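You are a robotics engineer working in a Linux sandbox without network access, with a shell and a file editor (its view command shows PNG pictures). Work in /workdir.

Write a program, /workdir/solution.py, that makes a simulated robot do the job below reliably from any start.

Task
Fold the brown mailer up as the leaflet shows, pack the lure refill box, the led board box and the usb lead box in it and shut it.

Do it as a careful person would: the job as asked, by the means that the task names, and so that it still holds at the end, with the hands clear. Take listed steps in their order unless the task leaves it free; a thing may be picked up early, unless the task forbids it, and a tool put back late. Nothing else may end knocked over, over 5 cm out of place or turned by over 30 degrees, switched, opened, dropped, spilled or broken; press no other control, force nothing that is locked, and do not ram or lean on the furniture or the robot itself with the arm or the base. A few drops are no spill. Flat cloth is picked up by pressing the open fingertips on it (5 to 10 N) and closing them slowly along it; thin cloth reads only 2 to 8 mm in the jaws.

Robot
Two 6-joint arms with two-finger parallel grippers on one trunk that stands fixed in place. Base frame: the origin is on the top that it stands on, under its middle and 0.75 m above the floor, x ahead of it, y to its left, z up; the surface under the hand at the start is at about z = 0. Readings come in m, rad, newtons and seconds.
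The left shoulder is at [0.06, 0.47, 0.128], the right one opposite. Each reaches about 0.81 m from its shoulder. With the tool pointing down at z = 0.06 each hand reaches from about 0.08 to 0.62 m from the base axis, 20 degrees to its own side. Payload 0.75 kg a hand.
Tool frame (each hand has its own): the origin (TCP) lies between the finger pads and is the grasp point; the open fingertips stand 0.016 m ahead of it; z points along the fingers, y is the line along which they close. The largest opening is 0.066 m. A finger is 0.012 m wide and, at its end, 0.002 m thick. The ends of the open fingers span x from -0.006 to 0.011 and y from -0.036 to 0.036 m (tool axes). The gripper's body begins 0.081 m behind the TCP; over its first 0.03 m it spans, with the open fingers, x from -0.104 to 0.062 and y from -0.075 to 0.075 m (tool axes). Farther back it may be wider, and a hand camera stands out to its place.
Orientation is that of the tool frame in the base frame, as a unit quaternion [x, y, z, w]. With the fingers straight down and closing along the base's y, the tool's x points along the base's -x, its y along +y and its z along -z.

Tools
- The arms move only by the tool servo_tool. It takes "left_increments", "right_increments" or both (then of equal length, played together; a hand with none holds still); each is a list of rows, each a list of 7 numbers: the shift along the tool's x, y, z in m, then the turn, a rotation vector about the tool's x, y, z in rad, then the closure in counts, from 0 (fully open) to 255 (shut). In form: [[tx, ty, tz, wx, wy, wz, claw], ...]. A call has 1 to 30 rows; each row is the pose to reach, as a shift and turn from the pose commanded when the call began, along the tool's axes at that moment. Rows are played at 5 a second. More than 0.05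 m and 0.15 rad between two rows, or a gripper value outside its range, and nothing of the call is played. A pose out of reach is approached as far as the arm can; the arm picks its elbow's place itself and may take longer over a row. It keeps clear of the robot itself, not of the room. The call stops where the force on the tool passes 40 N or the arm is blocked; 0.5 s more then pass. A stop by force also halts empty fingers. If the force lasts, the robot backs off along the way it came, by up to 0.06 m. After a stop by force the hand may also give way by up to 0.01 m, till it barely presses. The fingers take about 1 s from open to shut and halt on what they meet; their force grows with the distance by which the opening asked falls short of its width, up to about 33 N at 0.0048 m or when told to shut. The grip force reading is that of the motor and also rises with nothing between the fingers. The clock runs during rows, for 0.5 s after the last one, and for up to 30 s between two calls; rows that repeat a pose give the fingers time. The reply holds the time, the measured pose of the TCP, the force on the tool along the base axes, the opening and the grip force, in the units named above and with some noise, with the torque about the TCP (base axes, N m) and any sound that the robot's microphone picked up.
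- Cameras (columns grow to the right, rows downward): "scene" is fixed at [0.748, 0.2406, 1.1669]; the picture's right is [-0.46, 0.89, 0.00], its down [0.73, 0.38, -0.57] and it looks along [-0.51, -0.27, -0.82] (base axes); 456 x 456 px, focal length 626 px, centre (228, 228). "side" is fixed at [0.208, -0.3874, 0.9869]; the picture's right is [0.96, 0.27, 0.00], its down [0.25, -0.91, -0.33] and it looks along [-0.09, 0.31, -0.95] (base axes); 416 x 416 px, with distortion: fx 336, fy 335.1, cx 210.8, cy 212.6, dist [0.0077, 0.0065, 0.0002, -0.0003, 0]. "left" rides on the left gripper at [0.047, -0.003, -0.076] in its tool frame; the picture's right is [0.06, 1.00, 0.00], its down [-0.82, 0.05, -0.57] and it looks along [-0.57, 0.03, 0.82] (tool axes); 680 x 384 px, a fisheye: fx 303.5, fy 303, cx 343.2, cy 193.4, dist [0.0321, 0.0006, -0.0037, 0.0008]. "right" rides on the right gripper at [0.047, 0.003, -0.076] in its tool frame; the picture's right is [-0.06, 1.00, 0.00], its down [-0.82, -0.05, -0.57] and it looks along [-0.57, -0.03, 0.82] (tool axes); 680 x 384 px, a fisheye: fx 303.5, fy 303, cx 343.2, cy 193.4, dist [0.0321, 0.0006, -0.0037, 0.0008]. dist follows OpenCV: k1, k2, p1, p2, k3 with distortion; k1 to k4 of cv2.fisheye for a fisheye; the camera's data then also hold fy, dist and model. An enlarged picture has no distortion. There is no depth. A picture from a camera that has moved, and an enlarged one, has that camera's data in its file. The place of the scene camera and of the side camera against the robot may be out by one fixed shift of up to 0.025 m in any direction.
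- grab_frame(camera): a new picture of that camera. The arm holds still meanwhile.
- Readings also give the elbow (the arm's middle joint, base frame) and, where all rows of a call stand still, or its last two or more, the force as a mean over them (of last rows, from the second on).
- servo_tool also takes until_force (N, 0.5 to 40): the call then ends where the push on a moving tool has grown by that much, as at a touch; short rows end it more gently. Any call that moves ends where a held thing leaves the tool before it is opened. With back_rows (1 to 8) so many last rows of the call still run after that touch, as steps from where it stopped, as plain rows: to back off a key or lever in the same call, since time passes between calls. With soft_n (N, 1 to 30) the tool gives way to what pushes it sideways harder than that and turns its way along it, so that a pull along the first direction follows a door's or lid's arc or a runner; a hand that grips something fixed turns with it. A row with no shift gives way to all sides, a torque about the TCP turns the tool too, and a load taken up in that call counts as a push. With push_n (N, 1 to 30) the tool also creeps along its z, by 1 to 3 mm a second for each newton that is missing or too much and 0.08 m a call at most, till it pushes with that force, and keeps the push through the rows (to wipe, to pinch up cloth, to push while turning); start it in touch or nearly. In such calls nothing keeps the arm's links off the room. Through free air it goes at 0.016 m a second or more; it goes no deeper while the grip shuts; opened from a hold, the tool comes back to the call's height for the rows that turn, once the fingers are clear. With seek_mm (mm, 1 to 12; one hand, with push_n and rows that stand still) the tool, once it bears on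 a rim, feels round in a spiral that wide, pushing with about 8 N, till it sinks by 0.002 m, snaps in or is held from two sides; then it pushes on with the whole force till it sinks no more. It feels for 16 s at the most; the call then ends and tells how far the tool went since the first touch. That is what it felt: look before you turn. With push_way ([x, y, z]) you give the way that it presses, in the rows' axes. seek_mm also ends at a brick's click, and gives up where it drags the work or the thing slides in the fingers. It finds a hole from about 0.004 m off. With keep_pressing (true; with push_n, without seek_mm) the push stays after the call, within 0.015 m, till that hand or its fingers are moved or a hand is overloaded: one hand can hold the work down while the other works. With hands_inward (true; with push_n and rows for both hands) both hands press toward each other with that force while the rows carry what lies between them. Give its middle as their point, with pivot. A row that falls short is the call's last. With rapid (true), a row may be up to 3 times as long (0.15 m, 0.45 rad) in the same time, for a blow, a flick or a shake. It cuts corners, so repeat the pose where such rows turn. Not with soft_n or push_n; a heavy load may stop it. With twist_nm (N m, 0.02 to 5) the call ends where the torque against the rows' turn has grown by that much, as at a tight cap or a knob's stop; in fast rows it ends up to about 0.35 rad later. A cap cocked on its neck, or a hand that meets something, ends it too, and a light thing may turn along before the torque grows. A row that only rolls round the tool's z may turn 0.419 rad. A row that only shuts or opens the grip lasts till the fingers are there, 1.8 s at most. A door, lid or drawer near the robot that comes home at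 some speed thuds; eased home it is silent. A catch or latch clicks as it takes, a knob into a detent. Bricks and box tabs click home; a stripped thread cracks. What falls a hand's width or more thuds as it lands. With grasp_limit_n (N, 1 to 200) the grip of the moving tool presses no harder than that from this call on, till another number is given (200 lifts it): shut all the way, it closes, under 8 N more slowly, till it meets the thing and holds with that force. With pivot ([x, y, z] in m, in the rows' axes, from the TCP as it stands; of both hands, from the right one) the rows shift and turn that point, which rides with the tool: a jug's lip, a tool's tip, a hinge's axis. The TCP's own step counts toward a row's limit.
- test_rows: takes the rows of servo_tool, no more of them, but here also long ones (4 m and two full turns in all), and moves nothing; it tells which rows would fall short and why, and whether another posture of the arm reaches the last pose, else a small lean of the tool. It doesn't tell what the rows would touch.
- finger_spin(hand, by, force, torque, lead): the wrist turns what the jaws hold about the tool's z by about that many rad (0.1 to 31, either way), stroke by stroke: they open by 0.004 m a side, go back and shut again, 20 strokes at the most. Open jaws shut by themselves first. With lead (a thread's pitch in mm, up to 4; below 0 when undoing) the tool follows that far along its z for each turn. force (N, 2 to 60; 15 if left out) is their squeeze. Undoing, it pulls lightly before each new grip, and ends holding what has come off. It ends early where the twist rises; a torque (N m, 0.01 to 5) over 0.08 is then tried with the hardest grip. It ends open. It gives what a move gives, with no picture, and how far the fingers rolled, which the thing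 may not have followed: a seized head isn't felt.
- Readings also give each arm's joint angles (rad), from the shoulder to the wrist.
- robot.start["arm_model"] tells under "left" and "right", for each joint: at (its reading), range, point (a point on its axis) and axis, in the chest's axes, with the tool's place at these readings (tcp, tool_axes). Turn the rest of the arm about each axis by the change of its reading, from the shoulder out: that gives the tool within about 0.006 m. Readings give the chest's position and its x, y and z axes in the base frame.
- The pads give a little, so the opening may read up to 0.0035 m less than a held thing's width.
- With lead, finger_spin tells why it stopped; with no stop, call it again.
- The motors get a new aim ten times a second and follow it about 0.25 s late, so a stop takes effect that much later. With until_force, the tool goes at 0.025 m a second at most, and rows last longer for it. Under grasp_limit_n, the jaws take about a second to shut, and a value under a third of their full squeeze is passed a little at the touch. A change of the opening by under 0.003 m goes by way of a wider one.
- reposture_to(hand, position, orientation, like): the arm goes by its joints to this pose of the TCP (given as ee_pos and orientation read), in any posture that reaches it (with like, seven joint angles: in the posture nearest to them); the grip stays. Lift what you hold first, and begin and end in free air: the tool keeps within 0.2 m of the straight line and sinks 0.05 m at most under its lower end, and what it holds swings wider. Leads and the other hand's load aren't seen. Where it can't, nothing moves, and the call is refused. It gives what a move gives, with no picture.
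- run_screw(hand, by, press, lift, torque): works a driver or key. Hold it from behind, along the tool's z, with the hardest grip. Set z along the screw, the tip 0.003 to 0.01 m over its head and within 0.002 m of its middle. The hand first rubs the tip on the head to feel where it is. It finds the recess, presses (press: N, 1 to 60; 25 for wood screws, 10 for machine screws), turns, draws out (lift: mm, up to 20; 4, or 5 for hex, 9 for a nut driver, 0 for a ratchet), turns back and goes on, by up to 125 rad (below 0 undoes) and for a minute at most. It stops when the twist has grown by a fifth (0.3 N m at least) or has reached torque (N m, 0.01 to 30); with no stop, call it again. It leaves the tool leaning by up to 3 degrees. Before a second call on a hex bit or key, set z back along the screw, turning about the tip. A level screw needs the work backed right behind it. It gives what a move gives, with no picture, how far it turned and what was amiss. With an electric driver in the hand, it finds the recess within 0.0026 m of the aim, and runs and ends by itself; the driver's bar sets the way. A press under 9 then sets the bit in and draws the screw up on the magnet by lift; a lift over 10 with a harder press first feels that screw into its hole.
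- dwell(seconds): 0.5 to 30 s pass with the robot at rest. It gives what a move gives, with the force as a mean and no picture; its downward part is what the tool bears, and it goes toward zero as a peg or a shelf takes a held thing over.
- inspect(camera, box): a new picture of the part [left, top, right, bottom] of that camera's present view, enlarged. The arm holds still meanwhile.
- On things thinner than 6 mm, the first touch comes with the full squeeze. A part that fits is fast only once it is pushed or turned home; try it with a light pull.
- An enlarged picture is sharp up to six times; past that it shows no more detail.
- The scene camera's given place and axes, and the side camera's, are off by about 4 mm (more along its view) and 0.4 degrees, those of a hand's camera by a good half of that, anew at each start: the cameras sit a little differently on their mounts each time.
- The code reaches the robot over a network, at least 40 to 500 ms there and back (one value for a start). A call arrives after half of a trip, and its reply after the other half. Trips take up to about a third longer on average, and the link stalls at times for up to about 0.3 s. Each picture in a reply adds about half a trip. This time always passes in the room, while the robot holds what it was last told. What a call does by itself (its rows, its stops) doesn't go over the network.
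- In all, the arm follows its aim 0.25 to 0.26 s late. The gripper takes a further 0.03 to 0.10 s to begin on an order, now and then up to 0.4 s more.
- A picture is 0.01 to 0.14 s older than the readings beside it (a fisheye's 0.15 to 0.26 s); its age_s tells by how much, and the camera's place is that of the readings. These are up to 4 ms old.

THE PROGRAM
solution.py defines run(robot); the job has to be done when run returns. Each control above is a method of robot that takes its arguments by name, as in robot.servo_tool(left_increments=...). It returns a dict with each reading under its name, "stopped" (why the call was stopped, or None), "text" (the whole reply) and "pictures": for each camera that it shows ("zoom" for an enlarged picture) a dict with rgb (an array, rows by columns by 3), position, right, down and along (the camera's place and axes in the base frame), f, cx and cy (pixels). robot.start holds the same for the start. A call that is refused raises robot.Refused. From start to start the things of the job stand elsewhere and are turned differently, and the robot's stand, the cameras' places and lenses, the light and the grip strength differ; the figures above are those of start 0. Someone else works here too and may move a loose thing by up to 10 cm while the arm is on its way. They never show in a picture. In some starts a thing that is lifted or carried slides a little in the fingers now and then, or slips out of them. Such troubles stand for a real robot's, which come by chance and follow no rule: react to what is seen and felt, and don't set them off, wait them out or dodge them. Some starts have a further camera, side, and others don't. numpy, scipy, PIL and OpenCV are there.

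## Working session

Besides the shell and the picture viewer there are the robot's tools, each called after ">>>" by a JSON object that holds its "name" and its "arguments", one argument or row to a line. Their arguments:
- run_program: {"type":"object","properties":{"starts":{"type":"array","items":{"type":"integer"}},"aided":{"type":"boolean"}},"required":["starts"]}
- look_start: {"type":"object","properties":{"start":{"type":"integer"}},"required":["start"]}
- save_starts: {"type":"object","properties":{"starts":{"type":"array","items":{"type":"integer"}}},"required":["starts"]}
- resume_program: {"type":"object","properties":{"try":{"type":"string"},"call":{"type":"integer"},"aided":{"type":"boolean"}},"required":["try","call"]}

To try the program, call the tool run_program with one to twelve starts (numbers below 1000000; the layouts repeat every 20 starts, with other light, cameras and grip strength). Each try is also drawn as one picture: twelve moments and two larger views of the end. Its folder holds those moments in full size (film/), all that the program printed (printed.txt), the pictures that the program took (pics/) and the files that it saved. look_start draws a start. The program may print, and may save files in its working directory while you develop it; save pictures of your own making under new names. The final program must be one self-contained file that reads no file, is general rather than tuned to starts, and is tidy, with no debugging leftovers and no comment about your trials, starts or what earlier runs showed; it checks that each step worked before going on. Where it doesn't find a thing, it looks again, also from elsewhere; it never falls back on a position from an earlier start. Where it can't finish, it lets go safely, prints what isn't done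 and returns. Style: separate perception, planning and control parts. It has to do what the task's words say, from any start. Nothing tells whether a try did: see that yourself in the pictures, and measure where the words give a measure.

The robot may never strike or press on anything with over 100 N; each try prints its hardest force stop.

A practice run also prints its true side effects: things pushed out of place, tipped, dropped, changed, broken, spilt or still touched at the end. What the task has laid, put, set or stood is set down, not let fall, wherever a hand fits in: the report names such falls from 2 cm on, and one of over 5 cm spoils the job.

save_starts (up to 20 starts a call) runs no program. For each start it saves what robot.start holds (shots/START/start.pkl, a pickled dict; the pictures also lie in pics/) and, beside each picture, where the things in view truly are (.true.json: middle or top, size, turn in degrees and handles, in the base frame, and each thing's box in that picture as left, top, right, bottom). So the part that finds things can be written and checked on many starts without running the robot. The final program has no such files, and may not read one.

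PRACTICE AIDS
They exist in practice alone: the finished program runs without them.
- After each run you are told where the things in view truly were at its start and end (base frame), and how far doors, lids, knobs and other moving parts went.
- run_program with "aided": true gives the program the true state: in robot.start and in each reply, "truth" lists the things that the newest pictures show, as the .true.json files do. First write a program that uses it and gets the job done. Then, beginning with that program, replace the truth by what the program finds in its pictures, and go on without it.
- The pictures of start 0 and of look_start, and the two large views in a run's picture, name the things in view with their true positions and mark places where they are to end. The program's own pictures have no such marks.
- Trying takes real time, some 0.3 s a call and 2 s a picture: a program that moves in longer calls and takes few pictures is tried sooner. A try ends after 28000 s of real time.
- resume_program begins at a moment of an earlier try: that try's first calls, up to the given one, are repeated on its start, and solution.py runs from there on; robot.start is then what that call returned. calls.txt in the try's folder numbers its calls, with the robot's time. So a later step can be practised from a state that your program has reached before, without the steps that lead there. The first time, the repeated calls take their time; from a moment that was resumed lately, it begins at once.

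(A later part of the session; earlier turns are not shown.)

```bash
cd /workdir && cat src/e_tslides.py src/f_control.py src/g_job.py
```

```text
class Slides:
    """All places to which the mailer can be slid by its front wall, on a grid through where it stands."""

    STRIDE, TURNS, REGRIP = 20.0, 36, 400.0

    def __init__(self, shape, place, chains, room):
        self.chains, self.room = chains, room
        xs, ys = (np.arange(low, high, self.STRIDE) + (at - low) % self.STRIDE
                  for at, low, high in zip(place[:2, 3], (0, -330), (480, 330)))
        x, y, yaw = np.meshgrid(xs, ys, heading(place) + np.arange(self.TURNS) * 2 * np.pi / self.TURNS, indexing="ij")
        self.places = stack_poses(spin(2, yaw), np.stack([x, y, 0 * x], -1)).reshape(-1, 4, 4)
        start = np.abs(self.places - place).sum((1, 2)).argmin()
        gaps = room.card_gap(self.places, card_points(shape.frames))
        support = room.support(self.places, PANELS["floor"].outline)
        free = np.flatnonzero((gaps >= min(gaps[start] - 3, 12)) & (support >= min(support[start] - 3, 0)))
        self.strokes = pinches(shape, "front", (-40, 40), [shape], [], (-30, 0, 30))
        self.grips = list(itertools.product(chains, filter(self.strokes.sound, range(len(self.strokes.ways)))))
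        nodes = np.full((len(self.grips) + 1, x.size), -1)
        nodes[-1, free] = 0
        for layer, (side, index) in zip(nodes, self.grips):
            q = chains[side].joints(self.places[free] @ self.strokes.tools[index, [0, 2], None])
            able = np.flatnonzero(joint_room(q).min(0) > 0.04)
            layer[free[able[room.arm_gap(chains[side], q[1, able], 30.0, coarse=True) > 10]]] = 0
        self.layers, self.cells = np.nonzero(nodes == 0)
        nodes[self.layers, self.cells] = np.arange(len(self.cells))
        self.resting = nodes[-1]
        graph = self.graph(nodes.reshape(-1, *x.shape), 1 + 2 * ramp(gaps, 35, 10))
        self.lengths, self.before = csgraph.dijkstra(graph, directed=False, indices=self.resting[start], return_predecessors=True)

    def graph(self, nodes, tightness):
        """Edges between neighbouring places under one grip, and from each grip to the mailer at rest."""
        held, edges = nodes[:-1], []
        for step in list(itertools.product((-1, 0, 1), repeat=3))[14:]:
            padded = np.pad(held, ((0, 0), (1, 1), (1, 1), (0, 0)), constant_values=-1)
            edges.append((np.roll(padded, step, (1, 2, 3))[:, 1:-1, 1:-1], self.STRIDE * np.linalg.norm(step)))
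        costs = vec(*(self.REGRIP / 2 + 100 * self.strokes.costs[index] for _, index in self.grips))[:, None, None, None]
        edges.append((np.broadcast_to(nodes[-1], held.shape), costs))
        a, b, weights = [], [], []
        for neighbours, cost in edges:
            linked = (held >= 0) & (neighbours >= 0)
            a.append(held[linked])
            b.append(neighbours[linked])
            weights.append(np.broadcast_to(cost, held.shape)[linked] * tightness[self.cells[a[-1]]])
        return sparse.csr_matrix((np.concatenate(weights), (np.concatenate(a), np.concatenate(b))), (len(self.cells),) * 2)

    def toward(self, step, limit):
        """The first grip and its row of places on the way to where the step costs less than the limit, or None."""
        cells = np.flatnonzero(self.resting >= 0)
        cells = cells[np.isfinite(self.lengths[self.resting[cells]]) & (self.lengths[self.resting[cells]] > 0)]
        cells = cells[step.room_left(self.room, self.places[cells]) > 12]
        cells = np.random.default_rng(0).permutation(cells)[:3000]
        if not len(cells):
            return None
        efforts = self.lengths[self.resting[cells]] / 900
        hopes = step.promise(self.chains, self.places[cells]) + efforts
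        found = []
        for _ in range(40):
            i = hopes.argmin()
            if not np.isfinite(hopes[i]) or len(found) == 4:
                break
            place = self.places[cells[i]]
            plan = step.choose(self.chains, self.room, place, margin=6)
            if plan and plan.cost < limit:
                found.append((plan.cost + efforts[i], cells[i]))
            apart = np.linalg.norm((self.places[cells] - place)[:, :2] @ np.diag([140, 0, 0, 1.0]), axis=(1, 2))
            hopes = np.where(apart < 40, np.inf, hopes + 0.5 * ramp(apart, 130, 40) * (plan is None))
        if not found:
            return None
        way = [self.resting[min(found)[1]]]
        while self.before[way[-1]] >= 0:
            way.append(self.before[way[-1]])
        way = list(itertools.takewhile(lambda node: self.layers[node] < len(self.grips), way[-2::-1]))
        (side, index), places = self.grips[self.layers[way[0]]], self.places[self.cells[way]]
        return Choice(0, side, self.strokes, index, self.chains[side].joints(places[0] @ self.strokes.tools[index])), places


# ======================================================================================
# Control
# ======================================================================================

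class Trouble(Exception):
    """A step did not go as it should."""


Row = namedtuple("Row", "q opening force squeeze", defaults=(NO_FORCE, 0.0))


class Servo:
    """One soft arm: turns wanted joint angles into commands that allow for sag, friction and a push."""

    FRICTION = vec(4, 14, 8.5, 4, 4.5, 4.5) * 1e-3
    STIFFNESS = vec(100, 265, 227, 30, 37, 20) * 1e3
    SAG = vec(0, 42, 28, 40, 30, 0) * 1e-6

    def __init__(self, side, reading):
        self.side, self.chain = side, Chain(side)
        self.read(reading)
        self.command = pose(np.diag([-1.0, 1, -1]), self.read_pose[:3, 3])
        self.bias, self.slack, self.friction = np.zeros(6), np.zeros(6), self.FRICTION.copy()
        self.aim, self.grip, self.push, self.squeeze = self.read_q, OPEN, NO_FORCE, 0.0
        self.asked = OPEN

    def read(self, reading):
        side = self.side
        self.read_pose = pose(Rotation.from_quat(reading[side + "_orientation"]).as_matrix(),
                              1000 * np.array(reading[side + "_ee_pos"]))
        self.read_q = self.joints_for(self.read_pose)
        self.opening = 1000 * reading[side + "_opening"]
        self.force = np.array(reading.get(side + "_mean force", reading[side + "_force"]))

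    def joints_for(self, read_pose):
        return solve_joints(inverse(self.chain.nominal) @ read_pose)

    @property
    def q(self):
        return self.read_q + self.chain.zeros

    @property
    def tool(self):
        return self.chain.tool(self.q)

    @property
    def wanted(self):
        """The true joint angles that the last row asked for."""
        return self.aim + self.chain.zeros

    def droop(self, q, force=NO_FORCE):
        """How far the command must lead the joints to carry the hand and to push with this force."""
        T, elbow, wrist, hinges = links(q)
        origins = np.array([0 * elbow, 0 * elbow, elbow, wrist, wrist, wrist])
        weight = np.cross(hinges, apply(T, -120 * Z) - origins)[:, 2]
        return self.SAG * weight + self.bias + np.cross(hinges, apply(T, TIP * Z) - origins) @ force / self.STIFFNESS

    def commands(self, rows):
        """The rows with the pose to command for each; rows are repeated where one step would be too long."""
        out, before, last = [], self.read_q, self.command
        for row in rows:
            q = row.q - self.chain.zeros
            self.slack = np.clip(self.slack + (q - before) / 0.0015, -1, 1)
            T = self.chain.nominal @ links(q + self.droop(q, row.force) + self.friction * self.slack)[0]
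            step = difference(last, T)
            count = int(max(np.linalg.norm(step[:3]) / 47, np.linalg.norm(step[3:]) / 0.143)) + 1
            out += [(row, nudged(last, step * (i + 1) / count)) for i in range(count)]
            before, last = q, T
        return out

    def closure(self, row):
        """The gripper's count for a row. Small changes are left out, as the jaws would open to make them."""
        asked = float(np.clip(row.opening - row.squeeze, 0, OPEN))
        if abs(asked - self.asked) > 3.5 or asked in (0, OPEN):
            self.asked = asked
        return 255 * (1 - self.asked / OPEN)

    def lead(self):
        return wrap(self.joints_for(self.command) - self.read_q) - self.droop(self.read_q)

    def learn(self, q_before):
        """After a move through free air, bring sag and friction nearer to what the joints did."""
        miss = (self.lead() - self.friction * self.slack) * (np.abs(self.slack) > 0.99)
        miss = np.clip(miss, -0.01, 0.01) * (np.abs(self.read_q - q_before) > 0.002)
        self.bias += 0.35 * miss
        self.friction = np.clip(self.friction + 0.2 * miss * self.slack, 0.5 * self.FRICTION, 1.6 * self.FRICTION)
        self.take_up_slack()

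    def take_up_slack(self):
        self.slack = np.clip(self.lead() / self.friction, -1, 1)


class Driver:
    """Plays paths on the robot and keeps its latest readings."""

    def __init__(self, robot):
        self.robot = robot
        self.arms = {side: Servo(side, robot.start) for side in SHOULDERS}
        self.heard = ""

    def note(self, reply):
        for arm in self.arms.values():
            arm.read(reply)
        return reply

    def play(self, side, rows, free=False, **options):
        """Play the rows; tells whether the arm got through all of them."""
        arm = self.arms[side]
        commands = arm.commands(rows)
        for part in np.array_split(np.arange(len(commands)), -(-len(commands) // 30)):
            (chunk, poses), q_before = zip(*(commands[i] for i in part)), arm.read_q
            steps = [inverse(arm.command) @ T for T in poses]
            increments = [[*(T[:3, 3] / 1000).tolist(), *rotvec(T).tolist(), arm.closure(row)] for T, row in zip(steps, chunk)]
            reply = self.note(self.robot.servo_tool(**{side + "_increments": increments}, **options))
            self.heard += reply["text"]
            arm.command, arm.aim = poses[-1], chunk[-1].q - arm.chain.zeros
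            arm.grip, arm.push, arm.squeeze = chunk[-1][1:]
            if reply["stopped"] or "out of reach" in reply["text"]:
                for halted in self.arms.values() if reply["stopped"] else [arm]:
                    halted.command, halted.aim, halted.push = halted.read_pose, halted.read_q, NO_FORCE
                    halted.take_up_slack()
                return False
        if free:
            arm.learn(q_before)
        return True

    def swing(self, side, waypoints, opening, squeeze=0.0):
        """Move through free air, straight in joint space from waypoint to waypoint."""
        arm = self.arms[side]
        path = joint_path([arm.wanted, *waypoints], 30, 0.12)
        return self.play(side, [Row(q, opening, NO_FORCE, squeeze) for q in path[1:]], free=True)

    def follow(self, side, keys, stride=12.0, hold=0, **options):
        """Move the tool in straight lines through the keys."""
        arm = self.arms[side]
        keys = dense([Key(arm.chain.tool(arm.wanted), arm.grip, arm.push, arm.squeeze), *keys], stride, 0.1)[1:]
        rows = [Row(arm.chain.joints(key.tool), *key[1:]) for key in keys]
        return self.play(side, rows + rows[-1:] * hold, **options)


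# ======================================================================================
# The job
# ======================================================================================

RAISED = vec(0, -0.6, 1.6, 0, 2.05, 0)
COMFORTABLE = 2.0


class Bench:
    """Moves the arms about safely and looks at things; holds what is known of the scene."""

    def __init__(self, robot):
        self.robot, self.driver = robot, Driver(robot)
        self.arms = self.driver.arms
        self.calibration, self.room, self.mailer = Calibration(), Room(), None
        self.firsts = {name: View(picture, name, self.arms[name].read_q if name in SHOULDERS else None)
                       for name, picture in robot.start["pictures"].items()}
        self.fixed = [name for name in self.firsts if name not in SHOULDERS]
        self.rng = np.random.default_rng(1)

    def posture(self, side):
        arm = self.arms[side]
        return arm.chain, arm.q, arm.opening

    def surroundings(self, side):
        card = card_points(self.mailer.frames()) if self.mailer else np.zeros((0, 3))
        other = self.arms[OTHER[side]]
        return Surroundings(self.arms[side].chain, self.room, card, Body(other.chain, other.q[None], other.opening))

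    def travel(self, side, goal, opening=OPEN):
        arm = self.arms[side]
        waypoints = self.surroundings(side).route(arm.wanted, goal, max(opening, arm.grip))
        if waypoints is None:
            raise Trouble(f"no free way for the {side} arm")
        if not self.driver.swing(side, waypoints, opening):
            raise Trouble(f"the {side} arm was held up on its way")

    def parked(self, side):
        """The arm drawn up high, with its camera toward the mailer."""
        way = self.mailer.place[:3, 3] - SHOULDERS[side] if self.mailer else X
        return RAISED + vec(np.arctan2(way[1], way[0]), 0, 0, 0, 0, 0)

    def park(self, *sides):
        for side in sides:
            if np.abs(self.arms[side].wanted - self.parked(side)).max() > 0.25:
                self.travel(side, self.parked(side))

    def pixels(self, source, points):
        """Where the points would now lie in a camera's whole picture, and that picture's size."""
        whole = self.firsts[source]
        camera = whole.pose
        if source in SHOULDERS:
            camera = self.arms[source].tool @ inverse(Chain(source).tool(whole.read_q)) @ whole.read_pose
        return whole.project(points, camera), vec(*whole.size)

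    def shoot(self, source, points=None):
        """A view from a camera; enlarged round the points, if any are given and they leave room for that."""
        pixels, size = self.pixels(source, np.zeros((1, 3)) if points is None else points)
        low, high = pixels.min(0), pixels.max(0)
        half = max(0.56 * (high - low).max(), 40)
        if points is None or half > 0.55 * size.min():
            picture = self.robot.grab_frame(camera=source)["pictures"][source]
        else:
            half = min(half, size.min() / 2)
            middle = np.clip((low + high) / 2, half, size - half)
            box = [int(v) for v in (*(middle - half), *(middle + half))]
            picture = self.robot.inspect(camera=source, box=box)["pictures"]["zoom"]
        view = View(picture, source, self.arms[source].read_q if source in SHOULDERS else None)
        view.pose = self.calibration.camera(view)
        view.hide_robot([self.posture(side) for side in SHOULDERS], source)
        return view

    def glance(self, *sources):
        """Measure the mailer with these cameras as the arms stand; keeps the result if it is credible."""
        points = card_points(self.mailer.frames())
        sight = measure([self.shoot(source, points) for source in sources], self.mailer, self.seen)
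        if sight.share > 0.7:
            self.mailer = self.seen = sight.mailer
        return sight

    def observe(self, *names):
        """Measure the mailer with the arms out of the way, and from elsewhere till the named creases are certain."""
        self.park(*SHOULDERS)
        views = [self.shoot(source, card_points(self.mailer.frames())) for source in ("scene", *SHOULDERS)]
        for attempt in range(5):
            sight = measure(views, self.mailer, self.seen)
            if sight.share < 0.7:
                found = relocate(views, self.mailer)
                sight = max(sight, measure(views, found, self.seen.moved(found.place)), key=lambda sight: sight.share)
            doubtful = [name for name in names if sight.doubts[name] > 9]
            if sight.share >= 0.7:
                self.mailer = sight.mailer
                if not doubtful or attempt == 3:
                    self.seen = self.mailer
                    return sight
            views.append(self.peer((doubtful or ["floor"])[0], [view.pose[:3, 3] for view in views]))
        raise Trouble("the mailer cannot be made out")

    def peer(self, name, eyes):
        """A hand camera's view of a panel, from a free place that shows it and is far from the eyes used so far."""
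        frames = self.mailer.frames()
        points = card_points(frames)[CARD_PANELS == NAMES.index(name)]
        options = []
        for side, chain in self.chains.items():
            q = viewpoints(chain, points.mean(0), (260, 380), (0, 60), 300, self.rng)[:25]
            for posture in q[self.surroundings(side).gaps(q, OPEN) > 50]:
                eye = apply(chain.tool(posture), CAMERA_AT)
                shown = np.mean(first_hit(frames, eye, points)[1] > 0.98)
                options.append((shown * min(cdist([eye], eyes).min(), 250), side, posture))
        if not options:
            raise Trouble("no hand can get a look at the mailer")
        _, side, posture = max(options, key=lambda option: option[0])
        self.travel(side, posture)
        view = self.shoot(side, card_points(frames))
        self.park(side)
        return view

    def calibrate(self):
        """Look at the flat blank from many postures and learn where hands and cameras truly are."""
        def use(view):
            self.calibration.sight(view, self.mailer)
            self.mailer = self.calibration.solve(self.mailer)
            for name, arm in self.arms.items():
                arm.chain = Chain(name, self.calibration.errors[name])

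        for source in self.fixed:
            use(self.shoot(source, card_points(self.mailer.frames())))
        for side, arm in self.arms.items():
            visited = []
            while self.calibration.count(side) < 7:
                if len(visited) == 14:
                    raise Trouble(f"the {side} hand's camera does not make out the blank")
                self.travel(side, self.fresh_viewpoint(side, visited))
                visited.append(arm.q)
                use(self.shoot(side))
            self.park(side)

    def fresh_viewpoint(self, side, visited):
        """A free posture that shows the blank and differs most from the visited ones."""
        chain, around = self.arms[side].chain, self.surroundings(side)
        targets = apply(self.mailer.place, self.rng.uniform((-70, -20, 0), (70, 110, 0), (3000, 3)))
        farthest = 300 if visited else 380
        q = viewpoints(chain, targets, (farthest - 110, farthest), (0, 55), len(targets), self.rng)
        scale = vec(3, 2, 2, 1.5, 1.5, 0.7)
        novelty = cdist(q * scale, np.array(visited) * scale).min(1) if visited else -np.abs(q - self.parked(side)).sum(1)
        for candidate in q[np.argsort(-np.minimum(novelty, 2.2) - 0.2 * self.rng.random(len(q)))]:
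            if around.gaps(candidate[None], OPEN)[0] > 55:
                return candidate
        raise Trouble(f"the {side} hand cannot get a look at the blank")

    @property
    def chains(self):
        return {side: arm.chain for side, arm in self.arms.items()}

    @property
    def shape(self):
        return Shape(self.mailer.folds)

    def expect(self, changes):
        self.mailer = Mailer(self.mailer.place, self.shape.but(changes).folds)

    def prepare(self, make_step):
        """Plan a step; where it would be awkward or impossible, slide the mailer to a better place first."""
        for slides_left in range(4, -1, -1):
            step = make_step(self.shape)
            plan = step.choose(self.chains, self.room, self.mailer.place)
            if plan and plan.cost < COMFORTABLE + 0.5 * (4 - slides_left):
                return plan
            way = None
            if slides_left and self.shape.degrees("front") > 40:
                slides = Slides(self.shape, self.mailer.place, self.chains, self.room)
                way = slides.toward(step, plan.cost - 0.4 if plan else np.inf)
            if way is None:
                break
            self.slide(*way)
            self.observe()
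        if plan is None:
            raise Trouble("the arms cannot get at the mailer for the next step")
        return plan

    def slide(self, grip, places):
        """Pinch the front wall and slide the mailer through the places."""
        self.park(OTHER[grip.side])
        self.approach(grip)
        self.play(grip, "grip", hold=3, grasp_limit_n=200)
        if not 0.3 < self.arms[grip.side].opening < 8:
            places = places[:1]
        self.driver.follow(grip.side, [grip.keys(pose(p=Z) @ place, "grip")[0] for place in places], 16)
        self.mailer = self.mailer.moved(places[-1])
        self.play(grip, "open", "leave")

    def approach(self, choice):
        if np.abs(self.arms[choice.side].wanted - choice.joints[0]).max() > 0.01:
            self.travel(choice.side, choice.joints[0], choice.strokes.openings[0])
        self.play(choice, "near", hold=1)

    def play(self, choice, *legs, stride=9.0, **options):
        return self.driver.follow(choice.side, choice.keys(self.mailer.place, *legs), stride, **options)

    def take(self, hold):
        self.approach(hold)
        self.play(hold, "set")

    def let_go(self, hold):
        self.driver.follow(hold.side, hold.keys(self.mailer.place, "near")[::-1])

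    def assume_done(self, work):
        self.mailer = Mailer(self.mailer.place, work.strokes.phases[-1].shape.folds)

    def scissor(self, name, places, lean, shut=False, wait=0):
        """One stroke of the scissors; tells whether the panel stayed in the grip."""
        work = self.prepare(lambda shape: Step(scissors(shape, name, places, lean, shut))).work
        self.park(OTHER[work.side])
        self.approach(work)
        self.play(work, "set", hold=1)
        self.play(work, "grip", hold=3, grasp_limit_n=25 if shut else 13.5 if self.shape.degrees(name) < 12 else 18)
        self.play(work, "fold", hold=2)
        held = shut or self.arms[work.side].opening > self.arms[work.side].grip - 9
        if wait:
            self.robot.dwell(seconds=wait)
        self.play(work, "open", hold=1)
        self.play(work, "leave")
        if held:
            self.assume_done(work)
        return held

    def two_handed(self, make_step, wait=0):
        """Play a stroke while the other hand holds the mailer."""
        _, work, hold = self.prepare(make_step)
        legs = {phase.leg for phase in work.strokes.phases}
        self.park(work.side)
        self.take(hold)
        self.approach(work)
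        if "grip" in legs:
            self.play(work, "grip", hold=3, grasp_limit_n=200)
        self.play(work, "fold", hold=2)
        if "finish" in legs:
            self.let_go(hold)
            self.park(hold.side)
            self.play(work, "finish", stride=6, hold=4, grasp_limit_n=200)
        if wait:
            self.robot.dwell(seconds=wait)
        self.play(work, "back", "open", "leave")
        self.assume_done(work)
        if "finish" not in legs:
            self.let_go(hold)
```

```bash
cd /workdir && cat dev.py harness.py exp.py t5.py ed.py o solution.py
```

```text
import glob,os,pickle,json,sys
for _f in sorted(glob.glob('/workdir/src/*.py')): exec(compile(open(_f).read(),_f,'exec'))
np.set_printoptions(precision=2,suppress=True,linewidth=200)
def sheet(ims,out='/workdir/my/g.png',n=2,H=None):
    H=H or max(i.shape[0] for i in ims)
    ims=[cv2.resize(i,(int(i.shape[1]*H/i.shape[0]),H),interpolation=cv2.INTER_AREA) if i.shape[0]!=H else i for i in ims]
    rows=[np.hstack(ims[i:i+n]) for i in range(0,len(ims),n)]; W=max(r.shape[1] for r in rows)
    cv2.imwrite(out,np.vstack([np.pad(r,((0,0),(0,W-r.shape[1]),(0,0))) for r in rows]))
def overlay(v,m,k=1,text=''):
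    im=cv2.resize(v.rgb[:,:,::-1].astype(np.uint8),None,fx=k,fy=k,interpolation=cv2.INTER_CUBIC)
    us=cv2.resize(v.usable,None,fx=k,fy=k,interpolation=cv2.INTER_NEAREST)==0; im[us,0]=np.minimum(im[us,0],195)+60
    for u in outline_in(v,m.frames())[2]: cv2.circle(im,tuple((((u+.5)*k-.5)*8).astype(int)),9,(0,0,255),-1,cv2.LINE_AA,3)
    cv2.putText(im,text,(4,16),0,0.5,(0,255,255),1)
    return im
def truth_of(s):
    D={}
    for c in('scene','side','left','right'):
        T=json.load(open(f'/workdir/shots/{s}/pics/000_{c}.true.json'))
        for t in (T if isinstance(T,list) else T['things']): D[t['name']]=t
    return D
def tpose(t): return planar(1000*t['centre'][0],1000*t['centre'][1],rad(t['yaw']))
def xyt(T): return vec(T[0,3],T[1,3],np.degrees(heading(T))).round(1)
def wire(im,v,T,pts,col,k=1):
    P=apply(T,pts); P=np.concatenate([np.linspace(a,b,8) for a,b in zip(P,np.roll(P,-1,0))])
    cv2.polylines(im,[(((v.project(P)+.5)*k-.5)*8).clip(-2e4,2e4).astype(np.int32)],True,col,1,cv2.LINE_AA,3)
"""dev harness: from harness import *; b=begin(robot[,run,n]); mark(b,name)"""
import os
os.environ.setdefault('OMP_NUM_THREADS','1')
from dev import *
import dev,builtins,time,traceback
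def log(*a):
    with open('out.txt','a') as f: builtins.print(*a,file=f)
dev.print=log
def short(n): return ''.join(w[0] for w in n.split()).upper()
def self_heard(r): return {k:v for k,v in r.items() if 'sound' in k or 'hear' in k or 'micro' in k}
class Spy:
    def __init__(s,robot,n=0):
        s.robot=robot; s.start=robot.start; s.Refused=robot.Refused; s.n=n; s.truth={}; s.see(robot.start); s.t=robot.start.get('time',0); s.verbose=True
    def see(s,r):
        for t in s.truth.values(): t['old']=True
        for t in r.get('truth',[]): s.truth[t['name'].replace('brown mailer ','')]=dict(t,n=s.n)
    def __getattr__(s,name):
        def f(**k):
            s.n+=1; r=getattr(s.robot,name)(**k); s.see(r); s.t=r.get('time',s.t)
            if name in('servo_tool','dwell'):
                ex=[l for l in r['text'].split('\n') if not l.startswith(('time','left_','right_','chest','left joints','right joints','stops so far'))]
                if self_heard(r): log('   HEARD',s.n,self_heard(r))
                if ex: log('   TEXT',s.n,[e[:170] for e in ex])
            return r
        return f
    def angles(s):
        if 'brown mailer' not in s.truth: return ''
        m=s.truth['brown mailer']
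        return '| '+' '.join(f"{short(n)}={t['now']:.0f}{'?' if t.get('n',0)<s.n-1 else ''}" for n,t in sorted(s.truth.items()) if 'now' in t and abs(t['now'])>1.5)+f" | {[round(1000*c) for c in m['centre']]} {m['yaw']:.0f} t{m['tilt']}"
def mark(b,name):
    r=b.robot; b.robot=b.driver.robot=None
    os.makedirs('st',exist_ok=True); pickle.dump((b,r.truth),open(f'st/{r.n}.pkl','wb')); b.robot=b.driver.robot=r
    log(f'== {name} call {r.n} t={r.t:.0f} cpu={time.process_time():.0f}',r.angles())
def begin(robot,run=None,n=0,cls=None):
    r=Spy(robot,n)
    if run is None: return (cls or Bench)(r)
    b,tr=pickle.load(open(glob.glob(f'/workdir/runs/{run}*/st/{n}.pkl')[0],'rb')); r.truth={**tr,**r.truth}
    b.robot=b.driver.robot=r
    if cls: b.__class__=cls
    return b
def keep(b,v,name,m=None,k=1):
    cv2.imwrite(name+'.png',overlay(v,m,k) if m else v.rgb[:,:,::-1].astype(np.uint8)); pickle.dump((v,b.mailer,dict(b.robot.truth)),open(name+'.pkl','wb'))
def snap(b,name,cam='scene',at=(0,20,40),r=190):
    v=b.shoot(cam,apply(b.mailer.place,at),r); keep(b,v,name); return v
def show(b,side,tag='',finger=0):
    a=b.arms[side]; M=b.mailer.place; T=a.tool
    log(f'[{b.robot.n}] {tag} {side[0]} tip',apply(inverse(M)@T,(0,finger*a.opening/2,TIP)).round(1),'err',(M[:3,:3].T@(T[:3,3]-a.chain.tool(a.wanted)[:3,3])).round(1),'F',(M[:3,:3].T@a.force).round(0),'op',round(a.opening,1),b.robot.angles())
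def plan(b,strokes,holds=None):
    t=time.process_time(); strokes=list(strokes); holds=list(holds) if holds else None
    r=choose(strokes,holds,b.chains,b.room,b.mailer.place)
    if r is None: log('NO PLAN',[len(reachable(strokes,c,b.mailer.place)) for c in b.chains.values()],sum(bool(s.sound) for s in strokes)); raise Trouble('no plan')
    for c in r:
        if c: log('  plan',c.side,round(c.cost,2),c.stroke.notes,round(time.process_time()-t,1))
    return r
def stepwise(b,c,cuts,tag='',finger=0,stride=10.):
    keys=c.stroke.placed(b.mailer.place); b.travel(c.side,c.joints[0],keys[0].opening); i=1
    for j in list(cuts)+[len(keys)]:
        ok=b.driver.follow(c.side,keys[i:j],stride); show(b,c.side,f'{tag}{j-1}',finger); i=j
        if not ok: return False
    return True
LONG={'front':'front wall','back':'back wall','lid':'lid','tuck':'tuck flap','front ear':'front ear','back ear':'back ear','wing':'lid wing','outer':'outer wall','top':'wall top','inner':'inner wall'}
def tname(n): return LONG[n] if isinstance(n,str) else ('left ','right ')[n[1]>0]+LONG[n[0]]
def true_folds(b):
    for c in b.fixed: b.robot.grab_frame(camera=c)
    b.mailer=b.mailer.folded({n:rad(b.robot.truth[tname(n)]['now']) for n in CREASES if tname(n) in b.robot.truth}); log('  truth',b.robot.angles())
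from harness import *
def hull(b,place0):
    pts=[apply(place0,CARD_POINTS)[:,:2]]+[[(60+dx,s*470+dy) for dx in(-200,90) for dy in (-90,90)] for s in(-1,1)]
    for T,h in((b.room.board,BOARD_SIZE/2),(b.room.leaflet,LEAFLET_SIZE/2)):
        pts.append(apply(T,[(h[0]*i,h[1]*j,0) for i in(-1,1) for j in(-1,1)])[:,:2])
    P=Polygon(np.vstack(pts)); P.offsets+=40; return P
def notes(c): w=c.strokes.ways; return c.side[0].upper()+':'+','.join(f'{n[:3]}={w[n][c.index]:g}' for n in w.dtype.names)
class Dev(Bench):
    k=0
    def report(b,s,tag,before,V=None):
        tr=b.robot.truth; n=b.robot.n
        bad=[f"{short(tname(c))}={np.degrees(s.mailer.folds[c]):.0f}/{tr[tname(c)]['now']:.0f}" for c in CREASES if tr.get(tname(c),{}).get('n',0)>n-4 and abs(np.degrees(s.mailer.folds[c])-tr[tname(c)]['now'])>4]
        log(f'  [{n}] {tag} sh{s.share:.2f} mv',xyt(inverse(before.place)@s.mailer.place),*(['BAD',*bad] if bad else []),*[f'{short(tname(c))}~{d:.0f}' for c,d in s.doubts.items() if d>12],b.robot.angles() if tag=='seen' else '')
    def shoot(b,*a):
        v=Bench.shoot(b,*a); b.V=getattr(b,'V',[])+[v]; return v
    def dump(b,before,seen):
        V,b.V=b.V,[]; pickle.dump((V,before,seen,b.mailer,dict(b.robot.truth)),open(f'o{b.robot.n}.pkl','wb'))
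        sheet([overlay(v,b.mailer) for v in V],f'o{b.robot.n}.png',4,480)
    def observe(b,*names):
        m,s0=b.mailer,b.seen; b.V=[]
        try: s=Bench.observe(b,*names)
        finally: b.dump(m,s0)
        b.report(s,'seen',m); return s
    def glance(b,*src):
        m,s0=b.mailer,b.seen; b.V=[]; s=Bench.glance(b,*src); b.dump(m,s0); b.report(s,'glance',m); return s
    def prepare(b,mk):
        t=time.process_time(); p=Bench.prepare(b,mk)
        log(' plan',round(p.cost,2),*[notes(c) for c in p[1:] if c],f'{time.process_time()-t:.0f}s'); return p
    def slide(b,grip,places):
        log(' slide',notes(grip),xyt(places[0]),'->',xyt(places[-1]),len(places)); Bench.slide(b,grip,places)
    def play(b,c,*legs,**o):
        r=Bench.play(b,c,*legs,**o)
        if not r or set(legs)&b.loud: show(b,c.side,'+'.join(legs)+('' if r else ' STOPPED'))
        if {'fold','finish'}&set(legs) and b.snaps: keep(b,b.shoot('scene',apply(b.mailer.place,[(x,y,z) for x in(-150,150) for y in(-80,80) for z in (0,120)])),f'f{b.robot.n}'); log('   ',b.robot.angles())
        return r
    loud={'fold','finish'}; snaps=False
def resume(robot,run,n):
    b=begin(robot,run,n,Dev)
    for a in b.arms.values(): a.squeeze=getattr(a,'squeeze',0); a.asked=getattr(a,'asked',a.grip)
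    if not hasattr(b,'firsts'): b.firsts={**b.fixed,**{s:b.calibration.lenses[s][0] for s in SHOULDERS}}; b.fixed=list(b.fixed)
    b.room=Room(b.room.board,planar(637,-40,rad(-94)),getattr(b.room,'table',None))
    b.seen=getattr(b,'seen',b.mailer)
    if getattr(b.room,'table',None) is None: b.room=Room(b.room.board,b.room.leaflet); b.room.table=hull(b,b.mailer.place)
    return b
def side_holds(S,push=16): return presses(S,(-135,-110,110,135),(-30,30),push)
def lid_lifts(S,top=100):
    t=max(S.degrees('tuck'),44)
    way=[S.but({'back':a,'lid':l,'tuck':k}) for a,l,k in((0,0,t),(15,6,t-5),(35,10,t-20),(55,12,10),(78,13,5),(top,14,0))]
    return Step(pinches(S,'tuck',(-40,0,40),way,[S.but({'back':a,'lid':4,'tuck':k}) for a,k in((80,10),(settled(top),15))],pull=2),side_holds(S,20))
def back_pushes(S,a=140): return Step(pushes(S,'back',a,'lid',(12,40),(-55,55)),side_holds(S))
def ear_pushes(S,n,s,a=155):
    return Step(pushes(S,(n,s),a,(n,s),(36,),[np.dot(PANELS[n,s].axis,Y)*(1 if n[0]=='b' else -1)*y for y in(82,96)]),presses(S,-s*vec(0,60,120),(-25,25),18))
def side_rolls(S,s): return Step(rolls(S,s),presses(S,-s*vec(38,48,56),(-22,-8,8,22),20,(0,8,16,26)))
def pads(b,side,name,tag):
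    a=b.arms[side]; M=b.mailer.place; T=inverse(M)@a.tool; W=inverse(M)@a.chain.tool(a.wanted); P=PANELS[name]
    def loc(T,op): return sorted([(float(((p-P.hinge)@P.outward).round(1)),float(p[2].round(1))) for p in (apply(T,finger_end(op,f)) for f in(-1,1))])
    F=M[:3,:3].T@a.force
    log(f'  [{b.robot.n}] {tag} A,B',loc(T,a.opening),'want',loc(W,a.grip),'op',round(a.opening,1),'F out,up',round(F@P.outward),round(F[2]),b.robot.angles())
def loud_scissor(b,name,places,lean,pics=True):
    work=b.prepare(lambda S:Step(scissors(S,name,places,lean))).work; b.park(OTHER[work.side]); b.approach(work)
    def see(tag):
        if pics: keep(b,b.shoot('scene',apply(b.mailer.place,b.shape.at(name,30,work.strokes.ways.along[work.index],10)),55),f'f{b.robot.n}')
        pads(b,work.side,name,tag)
    pads(b,work.side,name,'near')
    b.play(work,'set',hold=1); see('set')
    b.play(work,'grip',hold=3,grasp_limit_n=12.5); see('grip')
    b.play(work,'fold',hold=2); see('fold')
    b.play(work,'open'); pads(b,work.side,name,'open'); b.play(work,'leave'); b.observe()
def _gs(v):
    d=dict(v.__dict__); d['rgb']=d['rgb'].astype(np.uint8)
    for k in('light','brown','green'): d.pop(k,None)
    return d
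def _ss(v,d):
    v.__dict__.update(d); v.rgb=v.rgb.astype(np.float32); s=cv2.GaussianBlur(v.rgb,(0,0),0.8)+8
    v.light=np.log(s.mean(2)); v.brown=np.log(s[...,0]/s[...,2]); v.green=np.log(s[...,1]/np.sqrt(s[...,0]*s[...,2]))
View.__getstate__=_gs; View.__setstate__=_ss
def crease(b,name,places,target):
    for k in range(4):
        for j in range(4):
            if b.shape.degrees(name)>=target: break
            log('   held',b.scissor(name,places,50))
        b.observe(name)
        if b.shape.degrees(name)>=target-4: return
from exp import *
import exp,harness; exp.log=harness.log=builtins.print
def load(run,n):
    b,_=pickle.load(open(glob.glob(f'/workdir/runs/{run}*/st/{n}.pkl')[0],'rb'))
    if getattr(b.room,'table',None) is None: b.room=Room(b.room.board,b.room.leaflet); b.room.table=hull(b,b.mailer.place)
    return b
def test(b,mk,name='',slide=True):
    t=time.time(); S=b.shape; st=mk(S); t1=time.time()-t
    p=st.choose(b.chains,b.room,b.mailer.place); t2=time.time()-t; N=len(st.strokes.ways)
    print(name,N,'sound %.2f'%np.mean([st.strokes.sound(i) for i in np.random.default_rng(0).permutation(N)[:100]]),'here',p and round(p.cost,2),f'{t1:.1f} {t2:.1f}s')
    if slide and (not p or p.cost>COMFORTABLE):
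      for _ in range(3):
        t=time.time(); sl=Slides(S,b.mailer.place,b.chains,b.room); t2=time.time()-t; w=sl.toward(st,p.cost-.4 if p else np.inf)
        if not w: print('  no slide',len(sl.cells)); break
        b.mailer=b.mailer.moved(w[1][-1]); p=st.choose(b.chains,b.room,b.mailer.place)
        print('  slide',notes(w[0]),len(w[1]),xyt(w[1][-1]),p and round(p.cost,2),f'{t2:.1f} {time.time()-t:.1f}s')
        if p: break
    if p: print('   ',*[notes(c) for c in p[1:] if c])
    b.mailer=Mailer(b.mailer.place,st.strokes.phases[-1].shape.folds)
    return p
from collections import Counter
def why(st,n=6):
  C=Counter()
  for i in range(0,len(st.ways),1+len(st.ways)//150):
    for k,(T,ph) in enumerate(zip(st.tools[i],st.phases)):
        pts,pan=ph.shape.cloud; g=hand_distances(T,ph.opening,pts)
        if ph.touching: g[:4,st.touches[pan]]=np.inf
        lo=hand_lows(T[None],ph.opening)[0]
        if lo[4:].min()<8 or lo.min()<-1.5: C[f'{k}{ph.leg} table']+=1
        for x in {f"{k}{ph.leg} {'ffffPPcm'[j]} {NAMES[pan[g[j].argmin()]]}" for j in range(8) if g[j].min()<st.MARGINS[j]}: C[x]+=1
  print('  why',C.most_common(n))
def sounds(st,n=12):
  I=[i for i in np.argsort(st.costs) if st.sound(i)]; print('  sound',len(I),'of',len(st.ways),st.ways.dtype.names,[tuple(float(v) for v in st.ways[i]) for i in I[:n]])
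def diag(b,st):
  P=b.mailer.place; print('  room',st.room_left(b.room,P[None]))
  for side,c in b.chains.items():
    W=[w for w in st.playable(st.strokes,c,P) if st.strokes.sound(w.index)]; Wf=[w for w in W if b.room.arm_gap(c,w.joints,w.strokes.openings,True).min()>10]
    print('  ',side,'work',len(W),len(Wf),[(round(w.cost,2),notes(w)) for w in Wf[:1]],end=' ')
    if st.holds is not None:
      o=b.chains[OTHER[side]]; H=[h for h in st.playable(st.holds,o,P) if st.hold_clears(h.index)]; print('holds',len(H),end=' ')
      if Wf and H:
        body=Body(c,Wf[0].joints[:st.held],st.strokes.openings[:st.held]); g=[body.gaps(Body(o,h.joints[-1:],st.holds.openings[-1:])) for h in H]; i=np.argmax([x.min() for x in g]); print('best',notes(H[i]),g[i].round(0),end='')
    print()
def sub(p,a,b,n=1):
    s=open(p).read(); assert a in s,(p,a); open(p,'w').write(s.replace(a,b) if n==0 else s.replace(a,b,n))
def between(p,a,b,new):
    s=open(p).read(); i=s.index(a); j=s.index(b,i) if b else len(s); open(p,'w').write(s[:i]+new+s[j:])
#!/bin/bash
d=$(ls -d /workdir/runs/* | sort | tail -1); echo $d; cut -c1-${W:-260} $d/out.txt; tail -8 $d/printed.txt | cut -c1-200
if [ $# -gt 0 ]; then python3 - "$@" <<F
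import sys; sys.path.insert(0,'/workdir')
from lib import *
import glob
fs=[]
for a in sys.argv[3:]: fs+=sorted(glob.glob('$d/'+a+'.png'),key=os.path.getmtime)
sheet(fs,'/workdir/my/g.png',int(sys.argv[1]),int(sys.argv[2]))
F
fi
import sys; sys.path.insert(0,'/workdir')
from exp import *
def sc(shape,name,tilt,press,seat,lean):
    panel=PANELS[name]; press=-press*Z; span=panel.length-seat
    ways=combinations(along=(-30,0,30),aside=(0,),flip=(-1,1)); S=Strokes([name,panel.parent],ways,0.*ways.flip)
    R,inner=leaning(panel.outward,tilt,ways.aside,ways.flip),-ways.flip
    anvil=panel.hinge+scaled(ways.along,panel.axis)+seat*panel.outward+1.5*Z; wide=min(span+22,65)
    S.add('near',shape,R,anvil+25*Z,wide,inner); S.add('low',shape,R,anvil+4*Z,wide,inner); S.add('set',shape,R,anvil,wide,inner,press)
    S.add('grip',shape,R,anvil,span,inner,press,12)
    roll=about(panel.hinge,panel.axis,rad(lean)); S.add('fold',shape,roll[:3,:3]@R,apply(roll,anvil),span,inner,press,12)
    S.add('open',shape,R,anvil,OPEN,inner,press); S.add('leave',shape,R,anvil+25*Z,wide,inner)
    S.above_table=np.ones(len(ways),bool); return S
def run(robot):
    b=resume(robot,'024',74); b.park('left','right'); b.loud=set()
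    b.observe(); dev.COMFORTABLE=3
    for name in('tuck',('inner',-1)):
      for tilt,press,limit,seat in((2.3,14,13.5,-2.5),(4,14,13.5,.5),(.6,14,13.5,.5),(2.3,22,13.5,.5),(2.3,22,13.5,4),(2.3,14,9,.5),(2.3,22,20,2)):
        w=b.prepare(lambda S:Step(sc(S,name,tilt,press,seat,13))).work; b.park(OTHER[w.side]); b.approach(w)
        log('--',name,tilt,press,limit,seat); b.glance(w.side)
        b.play(w,'low'); b.play(w,'set',hold=1); pads(b,w.side,name,'set')
        b.play(w,'grip',hold=3,grasp_limit_n=limit); pads(b,w.side,name,'grip')
        b.play(w,'fold',hold=2); v=b.shoot(w.side); cv2.imwrite(f'f{b.robot.n}.png',v.rgb[90:300,170:520,::-1].astype(np.uint8)); pads(b,w.side,name,'fold')
        b.play(w,'open',hold=1); b.play(w,'leave')
```

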